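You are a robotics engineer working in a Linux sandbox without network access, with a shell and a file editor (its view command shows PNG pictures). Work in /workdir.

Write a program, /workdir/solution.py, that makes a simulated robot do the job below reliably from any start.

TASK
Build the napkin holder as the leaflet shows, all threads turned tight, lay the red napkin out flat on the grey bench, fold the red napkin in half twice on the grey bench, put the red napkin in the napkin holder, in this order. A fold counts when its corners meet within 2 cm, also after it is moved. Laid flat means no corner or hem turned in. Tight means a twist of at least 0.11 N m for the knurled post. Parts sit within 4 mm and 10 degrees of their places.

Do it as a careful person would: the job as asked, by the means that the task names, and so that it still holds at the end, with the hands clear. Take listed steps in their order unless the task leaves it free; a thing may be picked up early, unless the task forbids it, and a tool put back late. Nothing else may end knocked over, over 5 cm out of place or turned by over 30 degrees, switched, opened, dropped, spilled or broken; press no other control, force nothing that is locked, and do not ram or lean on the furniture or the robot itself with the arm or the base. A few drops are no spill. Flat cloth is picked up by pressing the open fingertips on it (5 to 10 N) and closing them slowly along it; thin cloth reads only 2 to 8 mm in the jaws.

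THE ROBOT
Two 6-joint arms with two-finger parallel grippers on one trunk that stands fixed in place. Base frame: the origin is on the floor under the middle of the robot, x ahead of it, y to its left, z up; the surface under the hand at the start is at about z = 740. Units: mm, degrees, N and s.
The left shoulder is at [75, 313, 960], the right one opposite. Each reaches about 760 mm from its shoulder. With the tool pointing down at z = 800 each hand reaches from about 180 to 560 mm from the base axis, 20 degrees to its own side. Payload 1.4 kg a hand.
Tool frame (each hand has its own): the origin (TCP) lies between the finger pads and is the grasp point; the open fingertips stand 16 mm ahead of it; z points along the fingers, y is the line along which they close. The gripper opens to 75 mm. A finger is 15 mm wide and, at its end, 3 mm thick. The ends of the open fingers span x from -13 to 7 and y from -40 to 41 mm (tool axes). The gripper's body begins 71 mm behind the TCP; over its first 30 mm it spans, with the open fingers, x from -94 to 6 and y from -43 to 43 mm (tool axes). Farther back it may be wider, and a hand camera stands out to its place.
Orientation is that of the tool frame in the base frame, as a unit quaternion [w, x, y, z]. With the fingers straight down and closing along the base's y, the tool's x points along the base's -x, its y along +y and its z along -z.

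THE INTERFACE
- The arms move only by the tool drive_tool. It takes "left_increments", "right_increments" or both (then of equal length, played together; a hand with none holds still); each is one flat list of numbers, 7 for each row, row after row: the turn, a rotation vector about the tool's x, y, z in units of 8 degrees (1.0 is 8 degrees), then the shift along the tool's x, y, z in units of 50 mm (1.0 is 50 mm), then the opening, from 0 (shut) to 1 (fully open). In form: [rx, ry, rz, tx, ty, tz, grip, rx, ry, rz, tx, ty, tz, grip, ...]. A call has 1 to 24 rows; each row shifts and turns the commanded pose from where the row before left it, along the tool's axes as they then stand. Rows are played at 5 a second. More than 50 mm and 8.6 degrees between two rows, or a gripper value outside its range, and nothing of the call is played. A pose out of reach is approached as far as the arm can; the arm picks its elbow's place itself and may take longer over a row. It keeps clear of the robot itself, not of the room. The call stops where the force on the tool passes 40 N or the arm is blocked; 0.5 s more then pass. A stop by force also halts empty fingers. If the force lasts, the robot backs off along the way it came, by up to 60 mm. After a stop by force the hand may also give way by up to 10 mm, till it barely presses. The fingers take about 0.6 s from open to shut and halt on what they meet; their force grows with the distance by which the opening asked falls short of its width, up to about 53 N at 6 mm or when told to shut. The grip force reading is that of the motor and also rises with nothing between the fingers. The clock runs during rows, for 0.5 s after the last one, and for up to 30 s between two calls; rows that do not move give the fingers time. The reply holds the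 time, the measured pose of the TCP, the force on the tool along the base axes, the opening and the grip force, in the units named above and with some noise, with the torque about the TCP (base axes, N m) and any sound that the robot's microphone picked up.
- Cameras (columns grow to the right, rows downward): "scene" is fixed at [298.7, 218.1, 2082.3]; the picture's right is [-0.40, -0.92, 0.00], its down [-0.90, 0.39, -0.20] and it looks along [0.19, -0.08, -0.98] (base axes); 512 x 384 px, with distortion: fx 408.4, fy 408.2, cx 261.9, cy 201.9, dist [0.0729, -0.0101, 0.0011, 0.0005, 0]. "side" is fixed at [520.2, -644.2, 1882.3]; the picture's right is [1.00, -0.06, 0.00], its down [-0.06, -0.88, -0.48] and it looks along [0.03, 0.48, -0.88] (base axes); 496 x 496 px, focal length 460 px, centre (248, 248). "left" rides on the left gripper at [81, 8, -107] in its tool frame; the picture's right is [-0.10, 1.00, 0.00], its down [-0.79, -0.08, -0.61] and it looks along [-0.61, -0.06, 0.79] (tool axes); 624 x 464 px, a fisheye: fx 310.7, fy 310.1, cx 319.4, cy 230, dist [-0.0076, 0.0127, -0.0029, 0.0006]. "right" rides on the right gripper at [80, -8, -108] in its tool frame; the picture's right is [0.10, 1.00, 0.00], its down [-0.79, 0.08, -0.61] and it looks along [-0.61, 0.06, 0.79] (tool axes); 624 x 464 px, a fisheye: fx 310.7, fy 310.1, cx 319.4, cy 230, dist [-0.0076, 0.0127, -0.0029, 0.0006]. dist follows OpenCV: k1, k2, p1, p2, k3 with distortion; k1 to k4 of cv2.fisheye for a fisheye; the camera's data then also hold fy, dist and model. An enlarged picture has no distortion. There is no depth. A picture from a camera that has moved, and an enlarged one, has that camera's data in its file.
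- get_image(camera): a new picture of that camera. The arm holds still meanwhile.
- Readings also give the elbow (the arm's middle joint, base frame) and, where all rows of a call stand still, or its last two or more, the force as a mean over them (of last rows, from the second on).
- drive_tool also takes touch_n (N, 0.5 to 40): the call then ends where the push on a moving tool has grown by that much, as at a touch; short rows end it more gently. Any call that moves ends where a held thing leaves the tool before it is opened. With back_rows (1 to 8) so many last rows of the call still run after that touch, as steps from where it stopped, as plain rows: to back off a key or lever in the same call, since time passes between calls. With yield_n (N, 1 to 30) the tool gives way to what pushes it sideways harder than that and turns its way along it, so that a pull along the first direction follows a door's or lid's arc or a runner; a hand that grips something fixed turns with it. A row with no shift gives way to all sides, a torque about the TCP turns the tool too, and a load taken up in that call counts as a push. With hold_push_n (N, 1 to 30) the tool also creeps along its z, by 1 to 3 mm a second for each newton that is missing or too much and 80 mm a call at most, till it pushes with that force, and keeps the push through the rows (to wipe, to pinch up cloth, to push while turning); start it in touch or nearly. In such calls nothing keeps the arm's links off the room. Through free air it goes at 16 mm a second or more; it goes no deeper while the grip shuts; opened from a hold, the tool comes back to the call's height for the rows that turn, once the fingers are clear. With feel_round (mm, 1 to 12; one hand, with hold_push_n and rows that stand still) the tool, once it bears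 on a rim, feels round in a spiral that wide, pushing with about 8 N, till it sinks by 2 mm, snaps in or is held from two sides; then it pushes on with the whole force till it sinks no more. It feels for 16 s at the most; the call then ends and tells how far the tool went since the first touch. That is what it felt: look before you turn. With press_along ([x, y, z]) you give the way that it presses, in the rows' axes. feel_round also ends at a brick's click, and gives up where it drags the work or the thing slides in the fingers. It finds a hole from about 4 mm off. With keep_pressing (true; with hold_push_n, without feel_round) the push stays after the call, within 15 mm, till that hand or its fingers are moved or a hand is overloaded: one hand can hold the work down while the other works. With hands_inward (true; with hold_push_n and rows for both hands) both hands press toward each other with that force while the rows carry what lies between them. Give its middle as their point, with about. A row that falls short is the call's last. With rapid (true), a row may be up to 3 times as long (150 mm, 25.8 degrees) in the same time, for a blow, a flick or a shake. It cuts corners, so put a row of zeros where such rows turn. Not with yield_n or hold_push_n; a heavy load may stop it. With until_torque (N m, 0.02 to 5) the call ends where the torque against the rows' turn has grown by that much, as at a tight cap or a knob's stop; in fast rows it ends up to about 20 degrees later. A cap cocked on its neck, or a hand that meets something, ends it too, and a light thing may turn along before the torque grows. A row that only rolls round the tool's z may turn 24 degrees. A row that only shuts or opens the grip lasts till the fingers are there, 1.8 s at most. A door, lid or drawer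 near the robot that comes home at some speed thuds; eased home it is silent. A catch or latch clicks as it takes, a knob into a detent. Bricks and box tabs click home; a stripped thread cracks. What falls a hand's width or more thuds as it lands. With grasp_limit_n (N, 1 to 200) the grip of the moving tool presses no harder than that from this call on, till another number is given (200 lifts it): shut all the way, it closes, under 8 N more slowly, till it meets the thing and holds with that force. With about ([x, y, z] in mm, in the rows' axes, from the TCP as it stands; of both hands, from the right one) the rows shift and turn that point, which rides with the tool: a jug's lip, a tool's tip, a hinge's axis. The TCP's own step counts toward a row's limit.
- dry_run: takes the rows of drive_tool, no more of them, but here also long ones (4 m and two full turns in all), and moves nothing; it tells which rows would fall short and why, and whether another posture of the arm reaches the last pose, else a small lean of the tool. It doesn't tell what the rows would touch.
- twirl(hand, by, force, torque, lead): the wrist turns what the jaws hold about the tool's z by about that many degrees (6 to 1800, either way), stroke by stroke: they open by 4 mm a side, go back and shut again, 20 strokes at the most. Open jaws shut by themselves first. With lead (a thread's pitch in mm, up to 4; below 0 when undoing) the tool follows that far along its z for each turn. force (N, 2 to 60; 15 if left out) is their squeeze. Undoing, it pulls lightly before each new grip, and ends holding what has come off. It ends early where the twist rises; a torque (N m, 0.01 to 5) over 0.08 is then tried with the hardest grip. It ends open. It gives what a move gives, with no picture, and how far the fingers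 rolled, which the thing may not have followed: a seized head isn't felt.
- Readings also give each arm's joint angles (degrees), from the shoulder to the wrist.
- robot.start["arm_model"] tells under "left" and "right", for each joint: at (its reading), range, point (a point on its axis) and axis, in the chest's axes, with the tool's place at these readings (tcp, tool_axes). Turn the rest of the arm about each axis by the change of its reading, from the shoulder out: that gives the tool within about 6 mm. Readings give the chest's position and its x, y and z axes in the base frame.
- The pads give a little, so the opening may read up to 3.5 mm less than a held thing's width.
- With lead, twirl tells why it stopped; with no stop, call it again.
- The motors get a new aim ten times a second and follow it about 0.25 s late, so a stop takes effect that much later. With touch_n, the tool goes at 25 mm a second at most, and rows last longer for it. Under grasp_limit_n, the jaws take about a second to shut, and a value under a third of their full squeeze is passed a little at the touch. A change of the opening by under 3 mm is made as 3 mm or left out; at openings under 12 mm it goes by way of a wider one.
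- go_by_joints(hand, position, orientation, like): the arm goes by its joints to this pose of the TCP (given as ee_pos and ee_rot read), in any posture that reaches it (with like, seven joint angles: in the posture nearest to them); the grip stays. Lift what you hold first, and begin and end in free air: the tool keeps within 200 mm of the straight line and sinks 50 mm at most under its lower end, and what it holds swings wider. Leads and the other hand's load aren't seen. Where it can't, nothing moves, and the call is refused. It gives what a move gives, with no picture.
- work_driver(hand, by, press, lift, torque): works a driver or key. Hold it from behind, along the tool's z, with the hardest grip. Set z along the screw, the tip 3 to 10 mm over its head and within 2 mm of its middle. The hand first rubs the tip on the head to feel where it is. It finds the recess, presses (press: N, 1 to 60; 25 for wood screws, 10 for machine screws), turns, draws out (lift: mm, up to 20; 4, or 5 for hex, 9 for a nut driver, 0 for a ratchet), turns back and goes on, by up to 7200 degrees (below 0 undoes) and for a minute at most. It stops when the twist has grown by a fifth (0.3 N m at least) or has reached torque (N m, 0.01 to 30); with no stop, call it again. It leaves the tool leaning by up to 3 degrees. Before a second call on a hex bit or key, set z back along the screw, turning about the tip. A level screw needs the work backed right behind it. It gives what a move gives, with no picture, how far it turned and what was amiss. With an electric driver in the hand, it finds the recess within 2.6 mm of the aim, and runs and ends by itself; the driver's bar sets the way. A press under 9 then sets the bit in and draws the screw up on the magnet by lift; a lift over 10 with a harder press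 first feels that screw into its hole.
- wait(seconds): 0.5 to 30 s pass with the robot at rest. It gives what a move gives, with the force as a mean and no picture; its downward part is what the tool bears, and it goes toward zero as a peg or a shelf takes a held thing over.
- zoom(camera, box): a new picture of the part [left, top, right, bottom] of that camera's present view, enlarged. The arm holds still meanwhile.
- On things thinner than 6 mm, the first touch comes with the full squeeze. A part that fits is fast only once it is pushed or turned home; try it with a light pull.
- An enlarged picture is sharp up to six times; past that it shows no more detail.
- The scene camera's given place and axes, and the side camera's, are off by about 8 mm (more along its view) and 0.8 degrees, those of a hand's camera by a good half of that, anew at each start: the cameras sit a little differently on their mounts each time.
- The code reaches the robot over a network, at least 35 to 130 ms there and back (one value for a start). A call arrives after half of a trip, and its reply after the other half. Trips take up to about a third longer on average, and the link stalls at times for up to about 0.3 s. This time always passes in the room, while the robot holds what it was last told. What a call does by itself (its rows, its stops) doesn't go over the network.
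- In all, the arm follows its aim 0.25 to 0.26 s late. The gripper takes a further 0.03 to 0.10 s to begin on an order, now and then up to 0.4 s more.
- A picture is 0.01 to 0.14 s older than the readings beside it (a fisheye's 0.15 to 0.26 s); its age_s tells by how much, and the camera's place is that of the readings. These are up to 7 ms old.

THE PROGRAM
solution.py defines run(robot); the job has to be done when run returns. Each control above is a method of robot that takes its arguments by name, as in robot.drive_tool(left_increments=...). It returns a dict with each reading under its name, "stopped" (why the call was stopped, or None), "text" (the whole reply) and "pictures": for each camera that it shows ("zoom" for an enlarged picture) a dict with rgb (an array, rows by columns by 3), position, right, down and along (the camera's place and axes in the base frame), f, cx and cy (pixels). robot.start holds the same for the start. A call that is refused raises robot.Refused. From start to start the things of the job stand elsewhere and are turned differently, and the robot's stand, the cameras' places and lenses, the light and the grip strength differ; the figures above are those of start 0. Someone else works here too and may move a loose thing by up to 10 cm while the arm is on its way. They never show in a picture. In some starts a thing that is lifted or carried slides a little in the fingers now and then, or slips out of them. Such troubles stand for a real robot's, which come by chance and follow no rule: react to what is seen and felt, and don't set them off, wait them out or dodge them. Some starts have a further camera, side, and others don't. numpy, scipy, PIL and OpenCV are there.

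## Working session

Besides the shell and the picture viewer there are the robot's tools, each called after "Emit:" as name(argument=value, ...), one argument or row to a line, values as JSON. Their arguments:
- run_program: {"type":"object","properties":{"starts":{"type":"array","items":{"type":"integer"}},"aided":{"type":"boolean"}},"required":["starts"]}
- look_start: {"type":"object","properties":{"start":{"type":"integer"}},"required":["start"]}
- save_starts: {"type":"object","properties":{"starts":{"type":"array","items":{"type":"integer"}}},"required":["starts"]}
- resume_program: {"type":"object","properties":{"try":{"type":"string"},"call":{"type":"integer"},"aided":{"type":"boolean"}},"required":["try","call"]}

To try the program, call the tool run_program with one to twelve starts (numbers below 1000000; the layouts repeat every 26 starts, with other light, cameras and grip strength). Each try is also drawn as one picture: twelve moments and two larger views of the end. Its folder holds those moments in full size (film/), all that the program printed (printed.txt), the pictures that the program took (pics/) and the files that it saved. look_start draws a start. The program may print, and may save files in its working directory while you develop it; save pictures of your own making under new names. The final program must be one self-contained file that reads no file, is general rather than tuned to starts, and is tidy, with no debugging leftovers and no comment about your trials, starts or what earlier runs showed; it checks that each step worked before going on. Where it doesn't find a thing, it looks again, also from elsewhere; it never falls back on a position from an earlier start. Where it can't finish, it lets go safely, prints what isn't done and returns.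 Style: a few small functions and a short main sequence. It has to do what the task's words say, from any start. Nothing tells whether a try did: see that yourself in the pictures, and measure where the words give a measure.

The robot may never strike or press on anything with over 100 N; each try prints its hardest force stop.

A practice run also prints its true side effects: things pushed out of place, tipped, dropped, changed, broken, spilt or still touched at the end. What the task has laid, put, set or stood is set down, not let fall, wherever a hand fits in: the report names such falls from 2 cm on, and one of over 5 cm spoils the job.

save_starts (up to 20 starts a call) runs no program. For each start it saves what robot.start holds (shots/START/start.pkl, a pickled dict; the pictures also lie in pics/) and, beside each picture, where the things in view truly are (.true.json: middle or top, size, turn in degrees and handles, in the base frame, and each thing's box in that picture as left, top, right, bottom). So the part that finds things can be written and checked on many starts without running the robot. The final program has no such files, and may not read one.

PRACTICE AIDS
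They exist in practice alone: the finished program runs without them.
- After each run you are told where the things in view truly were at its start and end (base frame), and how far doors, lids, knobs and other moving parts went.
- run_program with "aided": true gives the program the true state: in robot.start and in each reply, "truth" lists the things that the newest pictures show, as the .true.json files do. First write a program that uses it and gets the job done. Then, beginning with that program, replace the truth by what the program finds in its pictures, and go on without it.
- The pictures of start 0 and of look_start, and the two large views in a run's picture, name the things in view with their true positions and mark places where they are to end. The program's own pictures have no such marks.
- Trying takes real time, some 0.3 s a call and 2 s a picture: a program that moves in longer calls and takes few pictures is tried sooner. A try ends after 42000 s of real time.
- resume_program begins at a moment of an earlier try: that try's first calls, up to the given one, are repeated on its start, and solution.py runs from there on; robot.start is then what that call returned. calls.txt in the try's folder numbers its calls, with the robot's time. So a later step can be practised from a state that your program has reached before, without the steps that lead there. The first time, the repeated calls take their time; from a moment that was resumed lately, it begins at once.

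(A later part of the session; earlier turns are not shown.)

```bash
cd /workdir; for s in 8 19 16 21; do grep -h "real" runs/058_start$s/log.txt | tail -1; done; cat dev/devtail.py | cut -c1-200; grep -n "class Failed" -A12 src/*.py | cut -d- -f3-; grep -n "^def heap_blocks" -A12 src/*.py | cut -d- -f3-; grep -n "^def attitudes" -A8 src/*.py | cut -d- -f3-; grep -n "HOLDER_HALF.*=" src/*.py | head -2; grep -n "^def route" -A32 src/*.py | cut -d- -f3- | cut -c1-180
```

```text
built: sim 738 real 894 call 581
built: sim 781 real 931 call 589
built: sim 696 real 793 call 553
built: sim 676 real 793 call 492


import pickle as _pk, time as _tm
np.set_printoptions(precision=1, suppress=True, linewidth=170)
class _Log:
    """dev wrapper: records every call"""
    def __init__(s, robot):
        s._r = robot; s.start = robot.start; s.Refused = robot.Refused; s.n = 0; s.last = robot.start; s.truth = robot.start.get('truth', [])
        s.f = open('calls.pkl', 'wb'); _pk.dump(('start', {}, robot.start), s.f); s.t0 = _tm.time()
    def __getattr__(s, name):
        def call(**k):
            r = getattr(s._r, name)(**k); s.n += 1; s.last = r
            if 'truth' in r: s.truth = r['truth']
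            _pk.dump((name, k, r), s.f); s.f.flush()
            if r.get('stopped'): print('   [%d stopped] %s' % (s.n, r['stopped'][:150]))
            for key in r:
                if 'sound' in key or 'heard' in key: print('   [%d %s] %s' % (s.n, key, r[key]))
            return r
        return call
def things(rig, name):
    return [t for t in rig.robot.truth if t['name'] == name]
class _P(_pk.Pickler):
    def persistent_id(s, o):
        if isinstance(o, _Log): return 'robot'
        if isinstance(o, type) and globals().get(o.__name__) is o: return 'G:' + o.__name__
    def reducer_override(s, o):
        if globals().get(type(o).__name__) is type(o) and not isinstance(o, (_Log, tuple)):
            d = dict(o.__dict__)
            if isinstance(o, View): d['tones'] = {}
            return (object.__new__, (type(o),), d)
        return NotImplemented
def checkpoint(room, name, extra=None):
    n = room.rig.robot.n
    with open(f'ck_{n}.pkl', 'wb') as f: _P(f).dump((room, extra, n))
    print(f'[checkpoint {name}: call {n}]')
def restore(robot, run, n):
    class U(_pk.Unpickler):
        def persistent_load(s, i): return robot if i == 'robot' else globals()[i[2:]]
    room, extra, robot.n = U(open(f'/workdir/runs/{run}/ck_{n}.pkl', 'rb')).load()
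    return room, extra
def keep(view, name):
    cv2.imwrite(name + '.png', view.rgb[..., ::-1])
    d = {k: v for k, v in view.__dict__.items() if k not in ('tones', 'hand')}; d['hand'] = view.hand.name if view.hand else None
    _pk.dump(d, open(name + '.pk', 'wb'))
import os as _os
def start_no(): return int(_os.getcwd().split('start')[-1].split('_')[0])
def surveyed(robot):
    """dev: survey with cache per start number"""
    path = f'/workdir/cache/{start_no()}.pkl'
    room = Room(robot); rig = room.rig
    if _os.path.exists(path):
        d = _pk.load(open(path, 'rb'))
        room.bench, room.holder, room.board, rig.scene_pose = d['room']
        for h in rig.hands: h.offsets, h.base, h.mount = d[h.name]
        for h in rig.hands: h.follow(h.arc(rest_pose(h)) + [rest_pose(h)])
    else:
        survey(room)
        _pk.dump({'room': (room.bench, room.holder, room.board, rig.scene_pose), **{h.name: (h.offsets, h.base, h.mount) for h in rig.hands}}, open(path, 'wb'))
    robot.get_image(camera='scene')
    t = [t for t in robot.truth if t['name'] == 'napkin holder' and 'centre' in t]
    b = [t for t in robot.truth if t['name'] == 'rail board']
    room.off = np.zeros(3)
    if t: room.off[:2] = (at(room.holder) - t[0]['centre'])[:2] if not b else ((at(room.holder) - t[0]['centre'] + at(room.board) - b[0]['centre']) / 2)[:2]
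    return room
def true_corners(room):
    room.rig.robot.get_image(camera='scene')
    n = things(room.rig, 'red napkin')[0]
    return np.array(n['own_corners']) + room.off, n['lies_open']
def see(room, name=None, low=(180, -330), high=(760, 400)):
    rig = room.rig; v = rig.overview()
    if not hasattr(room, 'grey'):
        P = Plan(v, 740, (0, -900), (1000, 600), 10.0); room.grey = np.median(P.logs[P.seen & within(P.points, room.bench, BENCH_SIZE / 2)], 0)
    z = rig.zoom(v, box((low[0], high[0]), (low[1], high[1]), (740,)))
    z.truth = [t for t in rig.robot.truth if t['name'] == 'red napkin']; z.grey = room.grey; z.off = room.off
    if name: keep(z, name)
    return Cloth(room, z)
def clock(room, what):
    print(f'{what}: sim {room.rig.reply["time"]:.0f} real {_tm.time() - room.rig.robot.t0:.0f} call {room.rig.robot.n}')
import traceback as _tb, builtins as _bi
_logf = open('log.txt', 'w')
def print(*a, **k):
    _bi.print(*a, file=_logf, flush=True)
def say(*a):
    print(*a); _bi.print(*a)
def guard(f):
    def run(robot):
        try: f(_Log(robot))
        except Exception as e:
            print(_tb.format_exc()); say('EXC', repr(e)[:150], [f'{x.name}:{x.lineno}' for x in _tb.extract_tb(e.__traceback__)[-4:]])
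    return run
_tn = [0]
def trace(sights, name):
    sights = sights if isinstance(sights, list) else [sights]
    for v in {id(s.view): s.view for s in sights}.values():
        im = v.rgb.copy()
        for s in sights:
            if s.view is not v: continue
            for u in v.pixels(s.contour(4.0)[0]): cv2.circle(im, tuple(int(a * 16) for a in u), 14, (255, 0, 255), -1, cv2.LINE_AA, 4)
            if len(s.rays):
                for u, o in zip(v.pixels(s.rays), np.abs(s.misses()) < 2.5 * s.noise): cv2.circle(im, tuple(int(a * 16) for a in u), 14, (0, 255, 0) if o else (255, 0, 0), -1, cv2.LINE_AA, 4)
        cv2.putText(im, f'{_tn[0]} {name}', (4, v.size[1] - 8), 0, 0.7, (255, 255, 0), 2)
        cv2.imwrite(f't{_tn[0]:03d}.jpg', im[..., ::-1]); print(f'   t{_tn[0]} {name}'); _tn[0] += 1
def truth_of(room, part):
    name = {'post': 'knurled post', 'rail': 'wire rail'}.get(part.kind.name, part.kind.name)
    c = [t for t in things(room.rig, name) if 'centre' in t]
    if not c: return 'no truth'
    t = min(c, key=lambda t: norm(t['centre'] - part.middle))
    return f"err {part.middle - t['centre'] - getattr(room, 'off', 0)} tilt {np.degrees(np.arccos(part.pose[2, 2])):.0f}/{t['tilt']}"
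def truth_at(room, part, seat):
    name = {'post': 'knurled post', 'rail': 'wire rail'}.get(part.kind.name, part.kind.name)
    c = [t for t in things(room.rig, name) if 'centre' in t]; H = [t for t in things(room.rig, 'napkin holder') if 'centre' in t]
    if not c or not H: return 'no truth'
    t = min(c, key=lambda t: norm(t['centre'] - part.middle)); H = flat_pose(*H[0]['centre'][:2], H[0]['yaw'])
    S = min(H @ part.seat @ part.kind.turns, key=lambda s: apart(s, seat)[1])
    return f"E {carry(inv(seat), part.middle) - carry(inv(S), t['centre'])} tilt {np.degrees(np.arccos((inv(seat) @ part.pose)[2, 2])):.0f}/{t['tilt']}"
src/a_geometry.py:21:class Failed(Exception):
    """A step did not work."""


class Mishap(Failed):
    """A step went amiss, and may be tried again."""


def require(good, otherwise):
    if not good:
        raise Mishap(otherwise)


src/e_parts.py:121:def heap_blocks(plan, mask, height):
    """Boxes round the large patches of a mask."""
    mask = cv2.morphologyEx(cv2.morphologyEx(np.uint8(mask), cv2.MORPH_CLOSE, disc(16 / plan.cell)), cv2.MORPH_OPEN, disc(20 / plan.cell))
    blocks = []
    for contour in cv2.findContours(mask, cv2.RETR_EXTERNAL, cv2.CHAIN_APPROX_SIMPLE)[0]:
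        if cv2.contourArea(contour) * plan.cell ** 2 > 6000:
            middle, size, angle = cv2.minAreaRect(np.float32(plan.place(contour[:, 0, ::-1])))
            blocks.append(Block(flat_pose(*middle, angle), (*(np.array(size) / 2 - 25), height - 30), 30))
    return blocks


def find_clutter(room):
    """Note the napkin's heap and whatever else stands on the bench as obstacles."""
src/c_plan.py:151:def attitudes(tilts=(0, 15, 30, 45), step=15):
    """Tool orientations that lean from straight down by the given angles."""
    leans = [np.eye(4)] * (0 in tilts) + [turn(turn(Z, a)[:3, 0], t) for t in tilts if t for a in range(0, 360, 30)]
    return np.array([lean @ turn(Z, yaw) @ DOWN for lean in leans for yaw in range(0, 360, step)])


ATTITUDES = attitudes((0, 15, 30, 45, 60, 75))


src/a_zshapes.py:18:HOLDER_HALF, HOLDER_TOP = 142.0, 12.0
src/a_zshapes.py:24:HOLDER = ([Solid(box((-HOLDER_HALF, HOLDER_HALF), (-HOLDER_HALF, HOLDER_HALF), (4, HOLDER_TOP)), "wood", hides=False),
src/c_plan.py:86:def route(room, hand, goal, margin):
    """A free way through the air to the goal, as poses."""
    start = hand.aim
    ends = room.clearance(hand, [start, goal])
    best, best_gap = None, -np.inf
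    aside, inward, chance = hand.side * 110 * Y + 40 * Z, 60 * Z - 180 * X, room.chance
    ways = [(0, 0, 0), (50 * Z, 50 * Z, 0), (0, 90 * Z, 0), (90 * Z, 0, 0), (110 * Z, 110 * Z, 0), (0, aside, 0), (aside, 0, 0), (aside, aside, 0),
            (-80 * start[:3, 2], 0, 0), (0, -80 * goal[:3, 2], 0), (-80 * start[:3, 2], -80 * goal[:3, 2], 0), (60 * Z, 60 * Z, 1), (0, 0, 1)]
    ways += [(inward, 0, 0), (0, inward, 0), (inward, 0, 1), (0, inward, 1)]
    ways += [(chance.normal(aside / 3, 60) * (i % 3 != 0), chance.normal(aside / 3, 60) * (i % 3 != 1), i % 2) for i in range(90)]
    for leave, arrive, by_home in ways:
        stops = [moved(start, leave), *[rest_pose(hand)] * by_home, moved(goal, arrive)]
        if np.any(hand.slack(stops) < np.minimum(0.5, hand.slack([start, *[start] * by_home, goal]) - 0.1)):
            continue
        path = hand.line(stops[0]) if np.any(leave) else []
        for a, b in zip(stops, stops[1:]):
            path += hand.arc(b, a)
        path += hand.line(goal, start=stops[-1]) if np.any(arrive) else []
        dense = [blend(a, b, share) for a, b in zip([start] + path, path) for share in (0.5, 1.0)]
        gone = np.array([[apart(p, end)[0] for end in (start, goal)] for p in dense])
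        wanted = np.minimum(margin, (ends - 2 + 0.15 * gone).min(1))
        gap = (room.clearance(hand, dense) - wanted).min()
        if gap > best_gap:
            best, best_gap = path, gap
        if gap >= 0:
            break
    if best_gap < 4 - margin:
        raise Mishap(f"no free way for the {hand.name} hand to {at(goal).round()}")
    return best


def travel(room, hand, goal, opening=None):
    """Move a hand through the air; where it is held up, it tries a wider way."""
```

```bash
cd /workdir && wc -l src/*.py tests/t8*.py tests/cloth_common.py dev/devtail.py && cat src/i_napkin.py
```

```text
   235 src/a_geometry.py
   165 src/a_vision.py
    65 src/a_zshapes.py
   191 src/b_robot.py
   181 src/c_plan.py
   205 src/d_survey.py
   326 src/e_parts.py
   634 src/f_assemble.py
   145 src/g_cloth.py
   341 src/h_handling.py
   172 src/i_napkin.py
     6 tests/t8.py
    64 tests/t8c.py
    62 tests/cloth_common.py
   115 dev/devtail.py
  2907 total


# ---------------------------------------------------------------- spreading and folding the napkin

HEM_INSET = 7.0 + PINCH_OPENING / 2  # from the held hem to the middle of a pinch
SIDE_INSET = 11.0
# An inner layer slips through the jaws. So the first fold leaves the lower layer a brim, by which it is held while the upper one drapes over it.
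BRIM = 13.0


def tip_pinches(cloth, tip, inward, neat):
    """The ways to pinch at a tip of the outline, for a ridge that has the cloth on its inward side."""
    pinches = []
    if tip.true > 0.4:
        hem, side = sorted(tip.ways, key=lambda way: way @ inward)
        skew = wrap(heading(side) - heading(inward))
        pinches += [Pinch(tip.place + SIDE_INSET * hem + HEM_INSET * side, turn(Z, by)[:2, :2] @ side, abs(by) / 2, skew) for by in (0, 12, -12)]
    spots = tip.place + box(range(-50, 51, 3), range(-50, 51, 3), (0,))[:, :2]
    for by in () if neat else (0, 30, -30, 60, -60, 90):
        closing = turn(Z, by)[:2, :2] @ inward
        depth = np.minimum(*(cloth.read(cloth.depth, spots + s * PINCH_OPENING / 2 * closing) for s in (1, -1)))
        misses = norm(spots - tip.place) + 50 * np.maximum(0, 10 - depth)
        pinches.append(Pinch(spots[misses.argmin()], closing, abs(by) / 8 + misses.min() / 4, exact=False))
    return sorted(pinches, key=lambda pinch: pinch.cost)


def hem_points(cloth, corner):
    """Places on the hems that run straight from a true corner, as far as the cloth lies flat there; given as tips."""
    for way, inward in (corner.ways, corner.ways[::-1]):
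        place = corner.place + 50 * way
        for gone in range(75, 351, 25):
            last, place = place, cloth.edge(place + 25 * way, -inward)
            if norm(place - last) > 26.5 or cloth.squareness(norm(cloth.plan.points[..., :2] - last - 25 * inward) < 45, way) < 0.4:
                break
            way = unit(way + unit(place - last))
            inward = square_to(way) * np.sign(square_to(way) @ inward)
            if gone >= 125:
                yield Tip(place, np.array([-way, inward]), 90, 0.41)


def holds(room, cloth):
    """Pairs of tips by which to lift the napkin, with their promise: true corners, a hem between them, a wide span, and the near side, which hung lowest."""
    on_hems = [(tip, point) for tip in cloth.tips if tip.true > 0.4 for point in hem_points(cloth, tip)]
    for a, b in [*itertools.combinations(cloth.tips, 2), *on_hems]:
        span, along = norm(b.place - a.place), unit(b.place - a.place)
        inward = square_to(along) * np.sign((cloth.centre - a.place) @ square_to(along))
        beyond = max(cloth.read(cloth.depth, np.linspace(a.place, b.place, 20)))
        hem = max(tip.true * (max(tip.ways @ way) > 0.97) for tip, way in ((a, along), (b, -along))) * (beyond < 20)
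        far = min(a.place[0], b.place[0]) - cloth.outline[:, 0].min()
        if 120 < span < NAPKIN + 25:
            offsets = cloth.plan.points[..., :2] - a.place
            hem += max(0, cloth.squareness((np.abs(offsets @ inward - 30) < 40) & (np.abs(offsets @ along - span / 2) < span / 2), along)) / 2
            yield 100 * (a.true + b.true) + 70 * hem + 0.4 * span - beyond - 0.3 * (a.angle + b.angle + far) + 10 * room.whims(()), a, b, inward


def plan_spread(room, cloth, may_finish):
    """The most promising lift. Held by two true corners, the napkin is pulled toward the robot and should come to lie flat.
    Else it is pulled away, which leaves the corners that hung lowest near at hand."""
    yaw, depth = heading(room.bench[:, 0]), NAPKIN - HEM_INSET - PINCH_OPENING / 2
    toward = free_place(room, (NAPKIN, NAPKIN), yaw, (410, 20)) @ shift(NAPKIN / 2 - depth)
    away = free_place(room, (230, NAPKIN + 50), yaw + 180, (415, 30)) @ shift(-115)
    best = (-np.inf, None)
    for promise, a, b, inward in sorted(holds(room, cloth), key=lambda hold: -hold[0])[:40]:
        for neat in (True, False)[not (may_finish and min(a.true, b.true) > 0.42 and inward[0] > 0):]:
            if promise + 100 * neat - 15 > best[0]:
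                pinches = [tip_pinches(cloth, tip, inward, neat) for tip in (a, b)]
                way = (inward, toward, HEM_PULL) if neat else (-inward * np.sign(inward[0]), away, ROUGH_PULL)
                drape = Drape(room, pinches, *way, NAPKIN + 5).plan()
                print("   hold", a.place.round(), b.place.round(), round(a.true, 2), round(b.true, 2), round(promise), round(heading(inward)), neat, drape.cost)
                best = max(best, (promise + 100 * neat - drape.cost, drape), key=lambda choice: choice[0])
    for tip in sorted(cloth.tips, key=lambda tip: tip.angle - 100 * tip.true + 10 * room.whims(())):
        for hand in room.rig.hands if best[1] is None else ():
            drape = Drape(room, [tip_pinches(cloth, tip, unit(cloth.centre - tip.place), False)], -X[:2], away, ROUGH_PULL).plan(hand)
            best = max(best, (-drape.cost, drape), key=lambda choice: choice[0])
    require(best[1], "no part of the napkin is within reach")
    return best[1]


def plan_smoothing(room, cloth):
    """Pull apart the ends of the shorter diagonal of a nearly flat napkin, if that falls short."""
    frame = cloth.rectangle()[0]
    diagonals = [cloth.outline[[reach.argmin(), reach.argmax()]] for reach in (cloth.outline @ (frame[:2, 0] + s * frame[:2, 1]) for s in (1, -1))]
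    for a, b in sorted(diagonals, key=lambda ends: norm(ends[1] - ends[0])):
        if 440 < norm(b - a) < DIAGONAL - 6:
            slide = Slide(room, np.array([a, b]) + np.outer((22, -22), unit(b - a)), widest=DIAGONAL - 38).plan()
            if slide.grips:
                return slide
    return None


def is_flat(cloth):
    """Whether the napkin lies flat with no corner or hem turned in."""
    corners = np.array([tip.place for tip in cloth.tips if tip.true > 0.2])
    if len(corners) != 4 or cloth.share < 0.95:
        return False
    hems = np.linspace(corners, np.roll(corners, 1, 0), 24)
    return norm(hems[-1] - hems[0]).min() > NAPKIN - 15 and norm(hems[..., None, :] - cloth.outline).min(-1).max() < 12


def middle_pinches(cloth, across, insets, aside=0.0):
    """Pinches just inside the edges that lie in a direction and against it, on the napkin's middle line or `aside` farther from the robot."""
    across, middle, half = cloth.side(across)
    along, steps, pinches, stripes = square_to(across) * np.sign(square_to(across)[0]), np.arange(-225, 226), [], []
    for outward, inset in zip((across, -across), insets):
        edge = middle + half * outward
        covered = cloth.read(cloth.mask, strip(edge, along, steps, np.arange(15, 45, 3)[:, None] * -outward)).mean(1)
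        place = cloth.edge(edge + along * (covered @ steps / covered.sum() + aside), outward) - inset * outward
        pinches.append(place)
        stripes.append(stripe_wave(cloth.read(cloth.red, strip(place, along, steps[150:300], np.arange(8, 24, 2)[:, None] * -outward)), steps[150:300]))
    askew = wave_shift(stripes[0] / stripes[1]) / 2
    return [Pinch(place + by * along, along, even=True) for place, by in zip(pinches, (askew, -askew))]


def at_brim(pinch):
    return pinch._replace(brim=True, leans=(20, 27))


def fold_drape(room, pinches, kind=Drape):
    """Lift the napkin by its middle line, so that the halves hang side by side, and pull them out together."""
    span, yaw = norm(pinches[0].place - pinches[1].place), heading(room.bench[:, 0])
    for wanted in (390, 450):
        middle = free_place(room, (NAPKIN / 2, span + 50), yaw, (wanted, 10))
        drape = kind(room, [[pinch] for pinch in pinches], middle[:2, 0], middle @ shift(PINCH_OPENING / 2 - NAPKIN / 4), FOLD_PULL).plan()
        if drape.grips:
            break
    return drape


def plan_first_fold(room, cloth):
    return fold_drape(room, middle_pinches(cloth, Y[:2], (SIDE_INSET, SIDE_INSET), BRIM / 2))


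def plan_second_fold(room, pinches):
    """The first of the pinches is at the open edge."""
    brim, closed = (pinch._replace(opening=48, press=9) for pinch in pinches)
    return fold_drape(room, [at_brim(brim), closed])


def plan_turn(room, cloth, opened):
    """Turn the once folded napkin on the bench, so that both hands reach the middle of its long edges. Also gives the open edge's new direction."""
    opened, middle, _ = cloth.side(opened)
    start, best = flat_pose(*middle, heading(opened), CLOTH_Z), (np.inf, None, None)
    for by, aside in itertools.product((65, -65, 80, -80), (-15, 15)):
        end = free_place(room, (NAPKIN / 2, NAPKIN), heading(room.bench[:, 0] * opened[0]) + by, (400, aside + 20), 45)
        fold = plan_second_fold(room, [Pinch(carry(end, (x, 0, 0))[:2], end[:2, 1]) for x in (NAPKIN / 4 - 6, 10 - NAPKIN / 4)])
        if fold.cost < best[0]:
            slide = Slide(room, carry(start, np.outer((1, -1), (np.sign(by) * 55, 100, 0)))[:, :2], end @ inv(start)).plan()
            print("   turn", by, at(end), slide.cost, fold.cost)
            best = min(best, (slide.cost / 2 + fold.cost + 2 * room.whims(()), slide, end[:2, 0]), key=lambda choice: choice[0])
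    require(best[1], "the folded napkin cannot be turned")
    return best[1:]


def crease_pinches(cloth, inward, opened):
    """At both ends of the second fold, from which the napkin lies `inward`; the first is at the open edge."""
    (inward, middle, length), (opened, _, half), pinches = cloth.side(inward), cloth.side(opened), []
    for outward, inset in ((opened, 9), (-opened, 16)):
        corner = middle - length * inward + half * outward
        crease, edge = cloth.edge(corner - 25 * outward, -inward), cloth.edge(corner + 30 * inward, outward)
        pinches.append(Pinch(crease + ((edge - crease) @ outward - inset) * outward, -inward, opening=30))
    return [at_brim(pinches[0]), pinches[1]]


def plan_stow(room, pinches, holder):
    """Lift the folded napkin by its second fold, and pull it out in the holder."""
    best = (np.inf, None)
    for yaw, by in itertools.product((0, 90, 180, 270), (0, 10, -10)):
        end = holder @ turn(Z, yaw + by) @ shift(-82, 0, HOLDER_TOP + 2)
        if end[0, 0] > 0.7:
            scoop = Scoop(room, [[pinch] for pinch in pinches], -pinches[0].closing, end, STOW_PULL).plan()
            best = min(best, (scoop.cost + abs(by) / 3, scoop), key=lambda choice: choice[0])
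    return best[1]
```

```bash
cd /workdir && cat src/h_handling.py
```

```text
# ---------------------------------------------------------------- carrying the napkin
# Pinches hold the ends of a ridge. A ridge's pose has y along the ridge and x toward the cloth that trails.

PINCH_OPENING, PRE_LIFT = 42.0, 32.0
PLEAT, JAM = 1.1, 4.5  # closer jaws hold no pleat, and wider ones have jammed on a pleat with a flat top
LEANS = np.arange(0, 101, 2.5)
FACES = [5.0, -2.0]
# Balls on the forearm, the wrist and the tool, which the robot keeps from those of its other arm.
GUARDS = [np.array([(215, 0, 45, 45)]), np.array([(72, 0, -82, 33), (70, 0, -52, 31), (4, 0, -10, 48)]),
          np.array([(-92, -33, -74, 12), (-92, 0, -74, 12), (-92, 33, -74, 12), (-2, 0, -15, 33), (-44, 0, -153, 33), (92, 0, -121, 10)])]

# Where a ridge goes as the hanging cloth is pulled out: back and up from its last place, and the fingers' lean toward the cloth.
# It waits at the hang, goes through the swing at a stop per row, and slowly through the touchdown. Then the jaws open by `parting`.
# `rise` gives the shares of the way to the hang that are gone at half height, at full height, and later.
Pull = collections.namedtuple("Pull", "hang swing touchdown parting rise", defaults=[(0.2, 0.4, 0.7)])
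HEM_PULL = Pull([(359, 355, 40), (359, 335, 40)], [(231, 297, 36), (124, 202, 25), (39, 91, 12)], [(-10, 44, 7), (-20, 29, 5), (-10, 10, 3), (0, 2, 0)], 55)
ROUGH_PULL = Pull([(290, 372, 0), (290, 352, 0)], [(175, 325, 0), (80, 240, -5), (22, 130, -12), (5, 50, -15)], [(0, 13, -15)], 55)
FOLD_PULL = Pull([(245, 208, 22), (245, 188, 22)], [(165, 168, 22), (100, 100, 24), (58, 46, 27)], [(28, 17, 30), (0, 10, 30)], 18)
STOW_PULL = Pull([(180, 228, 18), (180, 190, 18)], [(120, 165, 18), (66, 100, 18), (32, 46, 20)], [(12, 17, 20), (0, 8, 20)], 18, (0.05, 0.15, 0.6))


def within_reach(hand, tools, most=14.0, slack=5.0):
    """The tool poses, leaning outward about the fingertips as far as the reach needs, by `most` from one to the next."""
    tips = tools[:, :3, 3] + tools[:, :3, :3] @ FINGERTIPS
    axes = unit(np.cross((tips - shoulder(hand.side)) * [1, 1, 0], Z))

    def leant(leans):
        turns = Rotation.from_rotvec((axes * leans[..., None]).reshape(-1, 3), degrees=True).as_matrix()
        out = np.tile(tools, (len(leans), 1, 1, 1))
        out[..., :3, :3] = turns.reshape(len(leans), -1, 3, 3) @ tools[:, :3, :3]
        out[..., :3, 3] = tips - out[..., :3, :3] @ FINGERTIPS
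        return out

    room = hand.slack(leant(LEANS[:, None]))
    need = LEANS[np.argmax(room >= np.minimum(slack, room.max(0)), 0)]
    order = np.arange(len(need))
    return leant((need - most * np.abs(order[:, None] - order)).max(1)[None])[0], need


def hands_apart(rig, lefts, rights):
    """The least gap between the two arms, over pairs of tool poses: in truth, and as the robot reckons it from its motors."""
    gaps = []
    for tools in zip(lefts, rights):
        a, b = (arm_balls(hand, tool, PINCH_OPENING) for hand, tool in zip(rig.hands, tools))
        guards = [np.concatenate([*map(place_balls, arm_frames(hand.side, hand.joints(tool))[1:], GUARDS)]) for hand, tool in zip(rig.hands, tools)]
        gaps += [ball_gap(a[a[:, 3] > 7], b[b[:, 3] > 7]), ball_gap(*guards)]
    return min(gaps)


def sweep(rig, stops, step=30.0, **options):
    """Move hands together through poses, given as equally long lists."""
    paths = {hand: [] for hand in stops}
    last = {hand: hand.aim for hand in stops}
    for goals in zip(*stops.values()):
        count = max(len(hand.line(goal, step, last[hand])) for hand, goal in zip(stops, goals))
        for hand, goal in zip(stops, goals):
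            paths[hand] += [(blend(last[hand], goal, (i + 1) / count), hand.opening) for i in range(count)]
            last[hand] = goal
    return rig.drive(paths, **options)


def bench_room(room, points, overhang=0.0):
    """How far points of the bench top are from its edges and from the things on it."""
    edges = (BENCH_SIZE / 2 + overhang - np.abs(carry(inv(room.bench), points)[..., :2])).min(-1)
    things = room.clutter + [Block(room.holder, (HOLDER_HALF, HOLDER_HALF, 99)), Block(room.board, (*BOARD_HALF, 99))]
    return np.min([edges] + [block.distance(points) for block in things], 0)


def free_place(room, size, yaw, wanted, overhang=0.0):
    """A place for a rectangle of cloth, clear of other things and near a wanted point."""
    spots = carry(turn(Z, yaw), box(*(np.linspace(-s / 2, s / 2, 11) for s in size), (0,)))
    middles = box(np.arange(300, 620, 10), np.arange(-200, 240, 10), (CLOTH_Z,))
    margins = bench_room(room, middles[:, None] + spots, overhang).min(1)
    scores = np.minimum(margins, 18 + margins / 10) - norm((middles[:, :2] - wanted) * [0.15, 0.05])
    return flat_pose(*middles[scores.argmax(), :2], yaw, CLOTH_Z)


# `skew` is that of the cloth there, to the ridge. An exact pinch is aimed by the hand's camera, and an even one has to draw in both sides alike.
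# At a brim the fingers lean outward with their straight sides to the cloth, so as to take nothing but the lower layer's hem.
Pinch = collections.namedtuple("Pinch", "place closing cost skew exact even opening press brim leans faces shut", defaults=(0.0, 0.0, True, False, PINCH_OPENING, 12.0, False, (0, 10, 20, 27, 38), False, 0.0))


class Carry:
    """A way for the hands to take the napkin by a ridge and bring that through `stops`. `pinches` gives the choices for each of its ends."""

    roll = 0.0  # the fingers' lean toward the cloth as they take it

    def __init__(self, room, pinches, inward, widest=0.0):
        self.room, self.grips, self.cost = room, {}, np.inf
        places = np.array([choices[0].place for choices in pinches])
        if len(places) == 2:
            inward = square_to(places[1] - places[0]) * np.sign(square_to(places[1] - places[0]) @ inward)
        self.start = flat_pose(*places.mean(0), heading(inward), CLOTH_Z)
        self.span = self.width = norm(places[-1] - places[0])
        self.widest = max(widest, self.span) * (len(places) - 1)
        self.pinches = {np.sign(square_to(inward) @ (choices[0].place - places.mean(0))): choices for choices in pinches}
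        self.shifts = dict.fromkeys(room.rig.hands, 0.0)

    def tools(self, hand, sign, pinch, grip, span):
        righting = swivel(Z, -pinch.skew * np.clip(np.arange(len(self.stops) - 1) / 2, 0, 1))
        stops = np.array([flat_pose(*at(stop)[:2], heading(stop[:3, 0]), stop[2, 3]) for stop in self.stops[1:]]) if pinch.faces else self.stops[1:]
        tools, leans = within_reach(hand, moved(stops @ shift(y=sign * span / 2) @ righting @ grip, self.shifts[hand]))
        return np.r_[[self.start @ shift(y=sign * self.span / 2) @ turn(Y, -self.roll) @ grip], tools], leans

    def ways(self, hand, sign, most=9):
        """The cheapest ways in which a hand can carry one end: (cost, tool poses, pinch, grip)."""
        found, outward = [], sign * self.start[:3, 1]
        options = [(pinch.cost + (lean / 13) ** 2, pinch, flat_pose(*pinch.place, heading(pinch.closing), CLOTH_Z + abs(lean) / 10) @ turn(X, lean) @ turn(Z, yaw) @ DOWN @ pose(-FINGERTIPS))
                   for pinch in self.pinches[sign] for lean in {*pinch.leans, *np.negative(pinch.leans)} for yaw in (90, -90)]
        options = [(cost + max(0, 280 - self.span) * max(0, 0.45 + outward @ tool[:3, 2]) / 4 * abs(sign), pinch, tool)
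                   for cost, pinch, tool in options if not pinch.brim or (outward @ tool[:3, [0, 2]]).max() < 0]
        if self.pinches[sign][0].faces:
            pinch = self.pinches[sign][0]
            options = [((58 - lean) / 2, pinch, self.start @ shift(FACES[0], sign * self.span / 2, FACES[1]) @ turn(X, -sign * lean) @ DOWN @ pose(-FINGERTIPS)) for lean in pinch.leans]
        for cost, pinch, tool in sorted(options, key=lambda option: option[0]):
            if len(found) < most and hand.slack(tool) > 2.5:
                grip = inv(self.start @ shift(y=sign * self.span / 2)) @ tool
                tools, leans = (np.concatenate(part) for part in zip(*[self.tools(hand, sign, pinch, grip, span) for span in {self.span, self.widest}]))
                margin = hand.slack(tools).min()
                if margin > 1:
                    margin = min(margin, self.room.clearance(hand, moved(tools, (8 + self.roll / 3) * Z), pinch.opening * (not pinch.faces), other=False)[0],
                                 self.room.clearance(hand, moved(tools[1:], 8 * Z), self.parting * (not pinch.faces), other=False).min())
                if margin > 1:
                    found.append((cost + leans.max() / 6 + leans[-1] / 4 + 2 * max(0, 5 - margin), tools, pinch, grip))
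        return found

    def plan(self, hand=None):
        """Choose the grips, for both hands or for the given one; the cost stays infinite where there are none."""
        hands = [hand] if hand else self.room.rig.hands
        signs = [0] if hand else [hand.side * np.sign(self.stops[:, 1, 1].sum()) for hand in hands]
        for ways in sorted(itertools.product(*map(self.ways, hands, signs)), key=lambda ways: sum(way[0] for way in ways)):
            cost = sum(way[0] for way in ways)
            if cost < self.cost and len(ways) == 2:
                gap = hands_apart(self.room.rig, ways[0][1], ways[1][1])
                cost += np.inf if gap < 6 else max(0, 20 - gap) / 3
            if cost < self.cost:
                self.cost, self.grips = cost, {hand: (sign, *way[2:]) for hand, sign, way in zip(hands, signs, ways)}
        return self

    def paths(self, first, last=None):
        return {hand: self.tools(hand, *grip, self.width)[0][first:last] for hand, grip in self.grips.items()}

    def approach(self, cloth, openings):
        """Bring the hands over their places, and see that the napkin still lies there."""
        require(self.grips, "the hands cannot reach the napkin")
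        for hand, path in self.paths(0, 1).items():
            travel(self.room, hand, moved(backed(path[0], 25), 25 * Z), openings[hand])
        require(lies_still(self.room, cloth), "the napkin has been moved")


class Drape(Carry):
    """Pinch the napkin, lift it till it hangs, and pull it out on the bench. As the jaws open, the trailing finger stands still."""

    def __init__(self, room, pinches, inward, end, pull, widest=0.0):
        super().__init__(room, pinches, inward, widest)
        self.end, self.pull, self.parting = end, pull, pull.parting
        back, height, lean = pull.hang[0]
        lift = [blend(self.start, end @ shift(back), share) @ shift(z=z) @ turn(Y, -share * lean)
                for share, z in zip((0, 0, *pull.rise, 1), (0, 50, 0.55 * height, *[height + 25] * 3))]
        lay = [end @ shift(x, 0, z) @ turn(Y, -lean) for x, z, lean in pull.hang + pull.swing + pull.touchdown]
        self.stops = np.array(lift + lay + [lay[-1] @ shift(-pull.parting / 2, 0, z) for z in (0, 50)])

    def held(self):
        return all(hand.width > PLEAT for hand in self.grips)

    def take(self, cloth):
        """Returns by how much the hands' own cameras corrected their places, or nothing if a hand has no hold."""
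        return take_pleats(self.room.rig, cloth, {hand: (path[0], self.grips[hand][1]) for hand, path in self.paths(0, 1).items()})

    def through(self, first, last, step):
        """Go through stops; where the robot halts on the way, go on from the next one."""
        hand = next(iter(self.grips))
        for _ in range(3):
            if not sweep(self.room.rig, self.paths(first, last), step):
                break
            path = self.paths(first, last)[hand]
            first += min(len(path) - 1, norm(path[:, :3, 3] - at(hand.pose)).argmin() + 1)

    def play(self, cloth):
        rig, landing = self.room.rig, 8 + len(self.pull.swing)
        self.approach(cloth, {hand: grip[1].opening for hand, grip in self.grips.items()})
        shifts = self.take(cloth)
        require(shifts, "a pinch did not take")
        self.shifts = shifts
        self.through(1, 6, 40)
        if self.widest > self.span and self.held():
            self.stretch()
        self.through(6, 7, 30)
        rig.update(rig.robot.wait(seconds=1.0))
        watch_hang(self)
        self.through(7, 8, 15)
        rig.drive({hand: [(tool, 0) for tool in path] for hand, path in self.paths(8, landing).items()}, rapid=True)
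        self.through(landing, -2, 14)
        print("   down", [hand.width for hand in self.grips])
        watch_down(self)
        self.leave()

    def stretch(self):
        """Move the hands apart till the soft arms begin to lag, as the cloth between them comes taut."""
        left, right = self.room.rig.hands
        lags = [norm(at(left.aim) - at(right.aim)) - norm(at(left.pose) - at(right.pose))]
        while self.width < self.widest and self.held() and lags[-1] < min(lags) + 7:
            self.width = min(self.width + 12, self.widest)
            sweep(self.room.rig, self.paths(5, 6))
            lags.append(norm(at(left.aim) - at(right.aim)) - norm(at(left.pose) - at(right.pose)))
        self.width -= max(0, lags[-1] - min(lags) - 5)

    def leave(self):
        rig, paths, shares = self.room.rig, self.paths(-3), np.linspace(0, 1, 2 + self.parting // 15)[1:]
        opening = {hand: [(blend(*path[:2], share), share * self.parting) for share in shares] for hand, path in paths.items()}
        rising = {hand: [(blend(*path[1:], share), self.parting) for share in (0, 0.4, 1)] for hand, path in paths.items()}
        if rig.drive({hand: opening[hand] + rising[hand] for hand in paths}):
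            rig.drive({hand: rising[hand][:1] * 3 + rising[hand] for hand in paths})
        rig.drive({hand: [(path[-1], max(self.parting, PINCH_OPENING))] * 2 for hand, path in paths.items()})


class Scoop(Drape):
    """Take a folded napkin by its last fold: the lower finger skims the bench and gets under the fold as the jaws shut."""

    roll = 28.0
    bite = ((-8, 30), (-2, 26), (4, 20), (8, 14), (10, 0), (10, 0), (10, 0))  # the lower fingertip's way from the fold, and the opening

    def take(self, cloth):
        rig, paths, shifts = self.room.rig, self.paths(0, 1), dict.fromkeys(self.grips, np.zeros(3))

        def tool(hand, ahead, opening, rise):
            return moved(paths[hand][0], self.start[:3, :3] @ (ahead * X + turn(Y, -self.roll)[:3, 0] * max(opening, 3) / 2 + rise * Z) + shifts[hand])

        sweep(rig, {hand: [tool(hand, *self.bite[0], 8)] for hand in paths}, 20)
        rig.settle({hand: tool(hand, *self.bite[0], 8) for hand in paths}, 2.0, 1)
        shifts = {hand: seen_shift(hand, cloth, self.grips[hand][1].place, shifts[hand]) for hand in paths}
        rig.settle({hand: tool(hand, *self.bite[0], 4) for hand in paths}, 1.3, 3)
        lags = {hand: at(hand.aim) - at(tool(hand, *self.bite[0], 4)) for hand in paths}
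        watch_pinch(rig, 'before')
        steps = [(*self.bite[0], rise, force) for rise, force in ((2, 0), (0, 0), (-1, 1.5), (-1, 3))] + [(*step, -1, 3) for step in self.bite[1:]]
        rows = {hand: [(hand.pushing(moved(tool(hand, ahead, opening, rise), lags[hand]), -force * Z, FINGERTIPS), opening) for ahead, opening, rise, force in steps] for hand in paths}
        stop = rig.drive(rows)
        if stop:
            rig.drive({hand: rows[hand][-4:] for hand in paths})
        wait_for_squeeze(rig, paths)
        print("   scooped", stop and stop[:60], [hand.width for hand in paths])
        watch_pinch(rig, 'shut')
        return shifts if self.held() else {}


class Slide(Carry):
    """Press a fingertip of each hand on the napkin at two spots, and move these on the bench: both by a motion, or apart till they are `widest`."""

    parting = 0

    def __init__(self, room, spots, motion=np.eye(4), widest=0.0):
        along = unit(spots[1] - spots[0])
        super().__init__(room, [[Pinch(spot, turn(Z, by)[:2, :2] @ along, opening=0) for by in (0, 30, 60, 90, 120, 150)] for spot in spots], square_to(along), widest)
        shares = np.linspace(0, 1, 2 + int(apart(self.start, motion @ self.start)[1] / 5))
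        self.stops = np.array([blend(self.start, motion @ self.start, share) for share in shares])

    def play(self, cloth):
        rig, paths = self.room.rig, self.paths(0)
        self.approach(cloth, dict.fromkeys(paths, 0))
        for width in np.arange(self.widest, self.span, -8)[::-1]:
            self.width = width
            paths = {hand: [*paths[hand], *path] for hand, path in self.paths(-1).items()}
        sweep(rig, {hand: [moved(path[0], 6 * Z)] for hand, path in paths.items()}, 20)
        rig.settle({hand: moved(path[0], 6 * Z) for hand, path in paths.items()}, 2.0, 1)
        steps = [(0, 3, 0), (0, 0, 0), (0, 0, 2), (0, 0, 4), *((i, 0, 6) for i in range(len(paths[rig.left]))), (-1, 0, 6)]
        rig.drive({hand: [(hand.pushing(moved(path[i], rise * Z), -force * Z, FINGERTIPS), 0) for i, rise, force in steps] for hand, path in paths.items()})
        sweep(rig, {hand: [moved(hand.pose, rise * Z) for rise in (0, 10, 50)] for hand in paths}, 20)


def watch_hang(drape):
    pass


def watch_down(drape):
    pass


def take_pleats(rig, cloth, targets):
    """Pinch, and pinch anew where the jaws are empty, jammed, or off the middle that they are to hold; returns the corrections of all hands, or of none."""
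    shifts, drawn = {hand: np.zeros(3) for hand in targets}, dict.fromkeys(targets, 0.0)
    for tilt in (1.5, 3.0, 0.0, 1.5):
        tools = {hand: moved(tool @ pose(FINGERTIPS) @ turn(X, tilt * np.sign(tool[:2, 1] @ pinch.closing) * (not pinch.even)) @ pose(-FINGERTIPS), 4 * Z)
                 for hand, (tool, pinch) in targets.items()}
        sweep(rig, {hand: [moved(tool, shifts[hand])] for hand, tool in tools.items()}, 20)
        rig.settle({hand: moved(tool, shifts[hand]) for hand, tool in tools.items()}, 2.0, 1)
        for hand, (tool, pinch) in targets.items():
            if pinch.exact and not drawn[hand]:
                shifts[hand] = seen_shift(hand, cloth, pinch.place, shifts[hand])
        if any(hand.slack(moved(tool, shifts[hand])) < 0 for hand, tool in tools.items()):
            break
        rig.settle({hand: moved(tool, shifts[hand]) for hand, tool in tools.items()}, 1.3, 3)
        openings = {hand: hand.opening for hand in targets}
        watch_pinch(rig, 'before')
        press_and_close(rig, {hand: pinch for hand, (_, pinch) in targets.items()})
        print("   pinched", tilt, [(hand.name, hand.width) for hand in tools])
        watch_pinch(rig, 'shut')
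        for hand, (_, pinch) in list(targets.items()):
            miss = 0.0
            if pinch.even and hand.width > PLEAT:
                drawn[hand] += (openings[hand] - 14) / 2
                miss, openings[hand] = off_middle(hand, cloth, pinch, drawn[hand] + 5), 32
                shifts[hand] = shifts[hand] - np.r_[miss * pinch.closing, 0]
                print("   after", hand.name, round(miss, 1))
            if hand.width > PLEAT and (not pinch.even or abs(miss) < 3.5 and hand.width < JAM):
                shifts[hand] = shifts[hand] + np.r_[miss * pinch.closing, 0]
                del targets[hand], openings[hand]
        if not targets:
            return shifts
        let_go(rig, openings, 6)
    return {}


def watch_pinch(rig, name):
    pass


def press_and_close(rig, pinches):
    """Press the open fingertips on the cloth and close them slowly, with a jiggle that keeps the joints from sticking."""
    rests = {hand: moved(hand.aim, -6 * Z) for hand in pinches}

    def pressed(hand, width, share=1.0, jiggle=0.0):
        return hand.pushing(rests[hand], -share * pinches[hand].press * Z, FINGERTIPS) @ shift(jiggle), width

    rig.drive({hand: [pressed(hand, hand.opening, share) for share in (0, 0.3, 0.6, 1, 1)] for hand in pinches})
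    if rig.drive({hand: [pressed(hand, width, 1, 0.6 * (i % 2)) for i, width in enumerate(np.maximum([*np.arange(hand.opening, 11, -5)[1:], 0, 0], pinch.shut))] for hand, pinch in pinches.items()}):
        rig.drive({hand: [pressed(hand, hand.width)] * 2 + [pressed(hand, pinch.shut)] * 3 for hand, pinch in pinches.items()})
    sweep(rig, {hand: [rest] for hand, rest in rests.items()}, 15)
    wait_for_squeeze(rig, [hand for hand, pinch in pinches.items() if not pinch.shut])


def wait_for_squeeze(rig, hands):
    for _ in range(8):
        if any(hand.squeeze < 25 and hand.width > PLEAT for hand in hands):
            rig.update(rig.robot.wait(seconds=0.7))


def let_go(rig, openings, height):
    rig.drive({hand: [(backed(hand.aim, by), width) for by, width in ((6, hand.opening), (6, opening), (6, opening), (height, opening))]
               for hand, opening in openings.items()})
```

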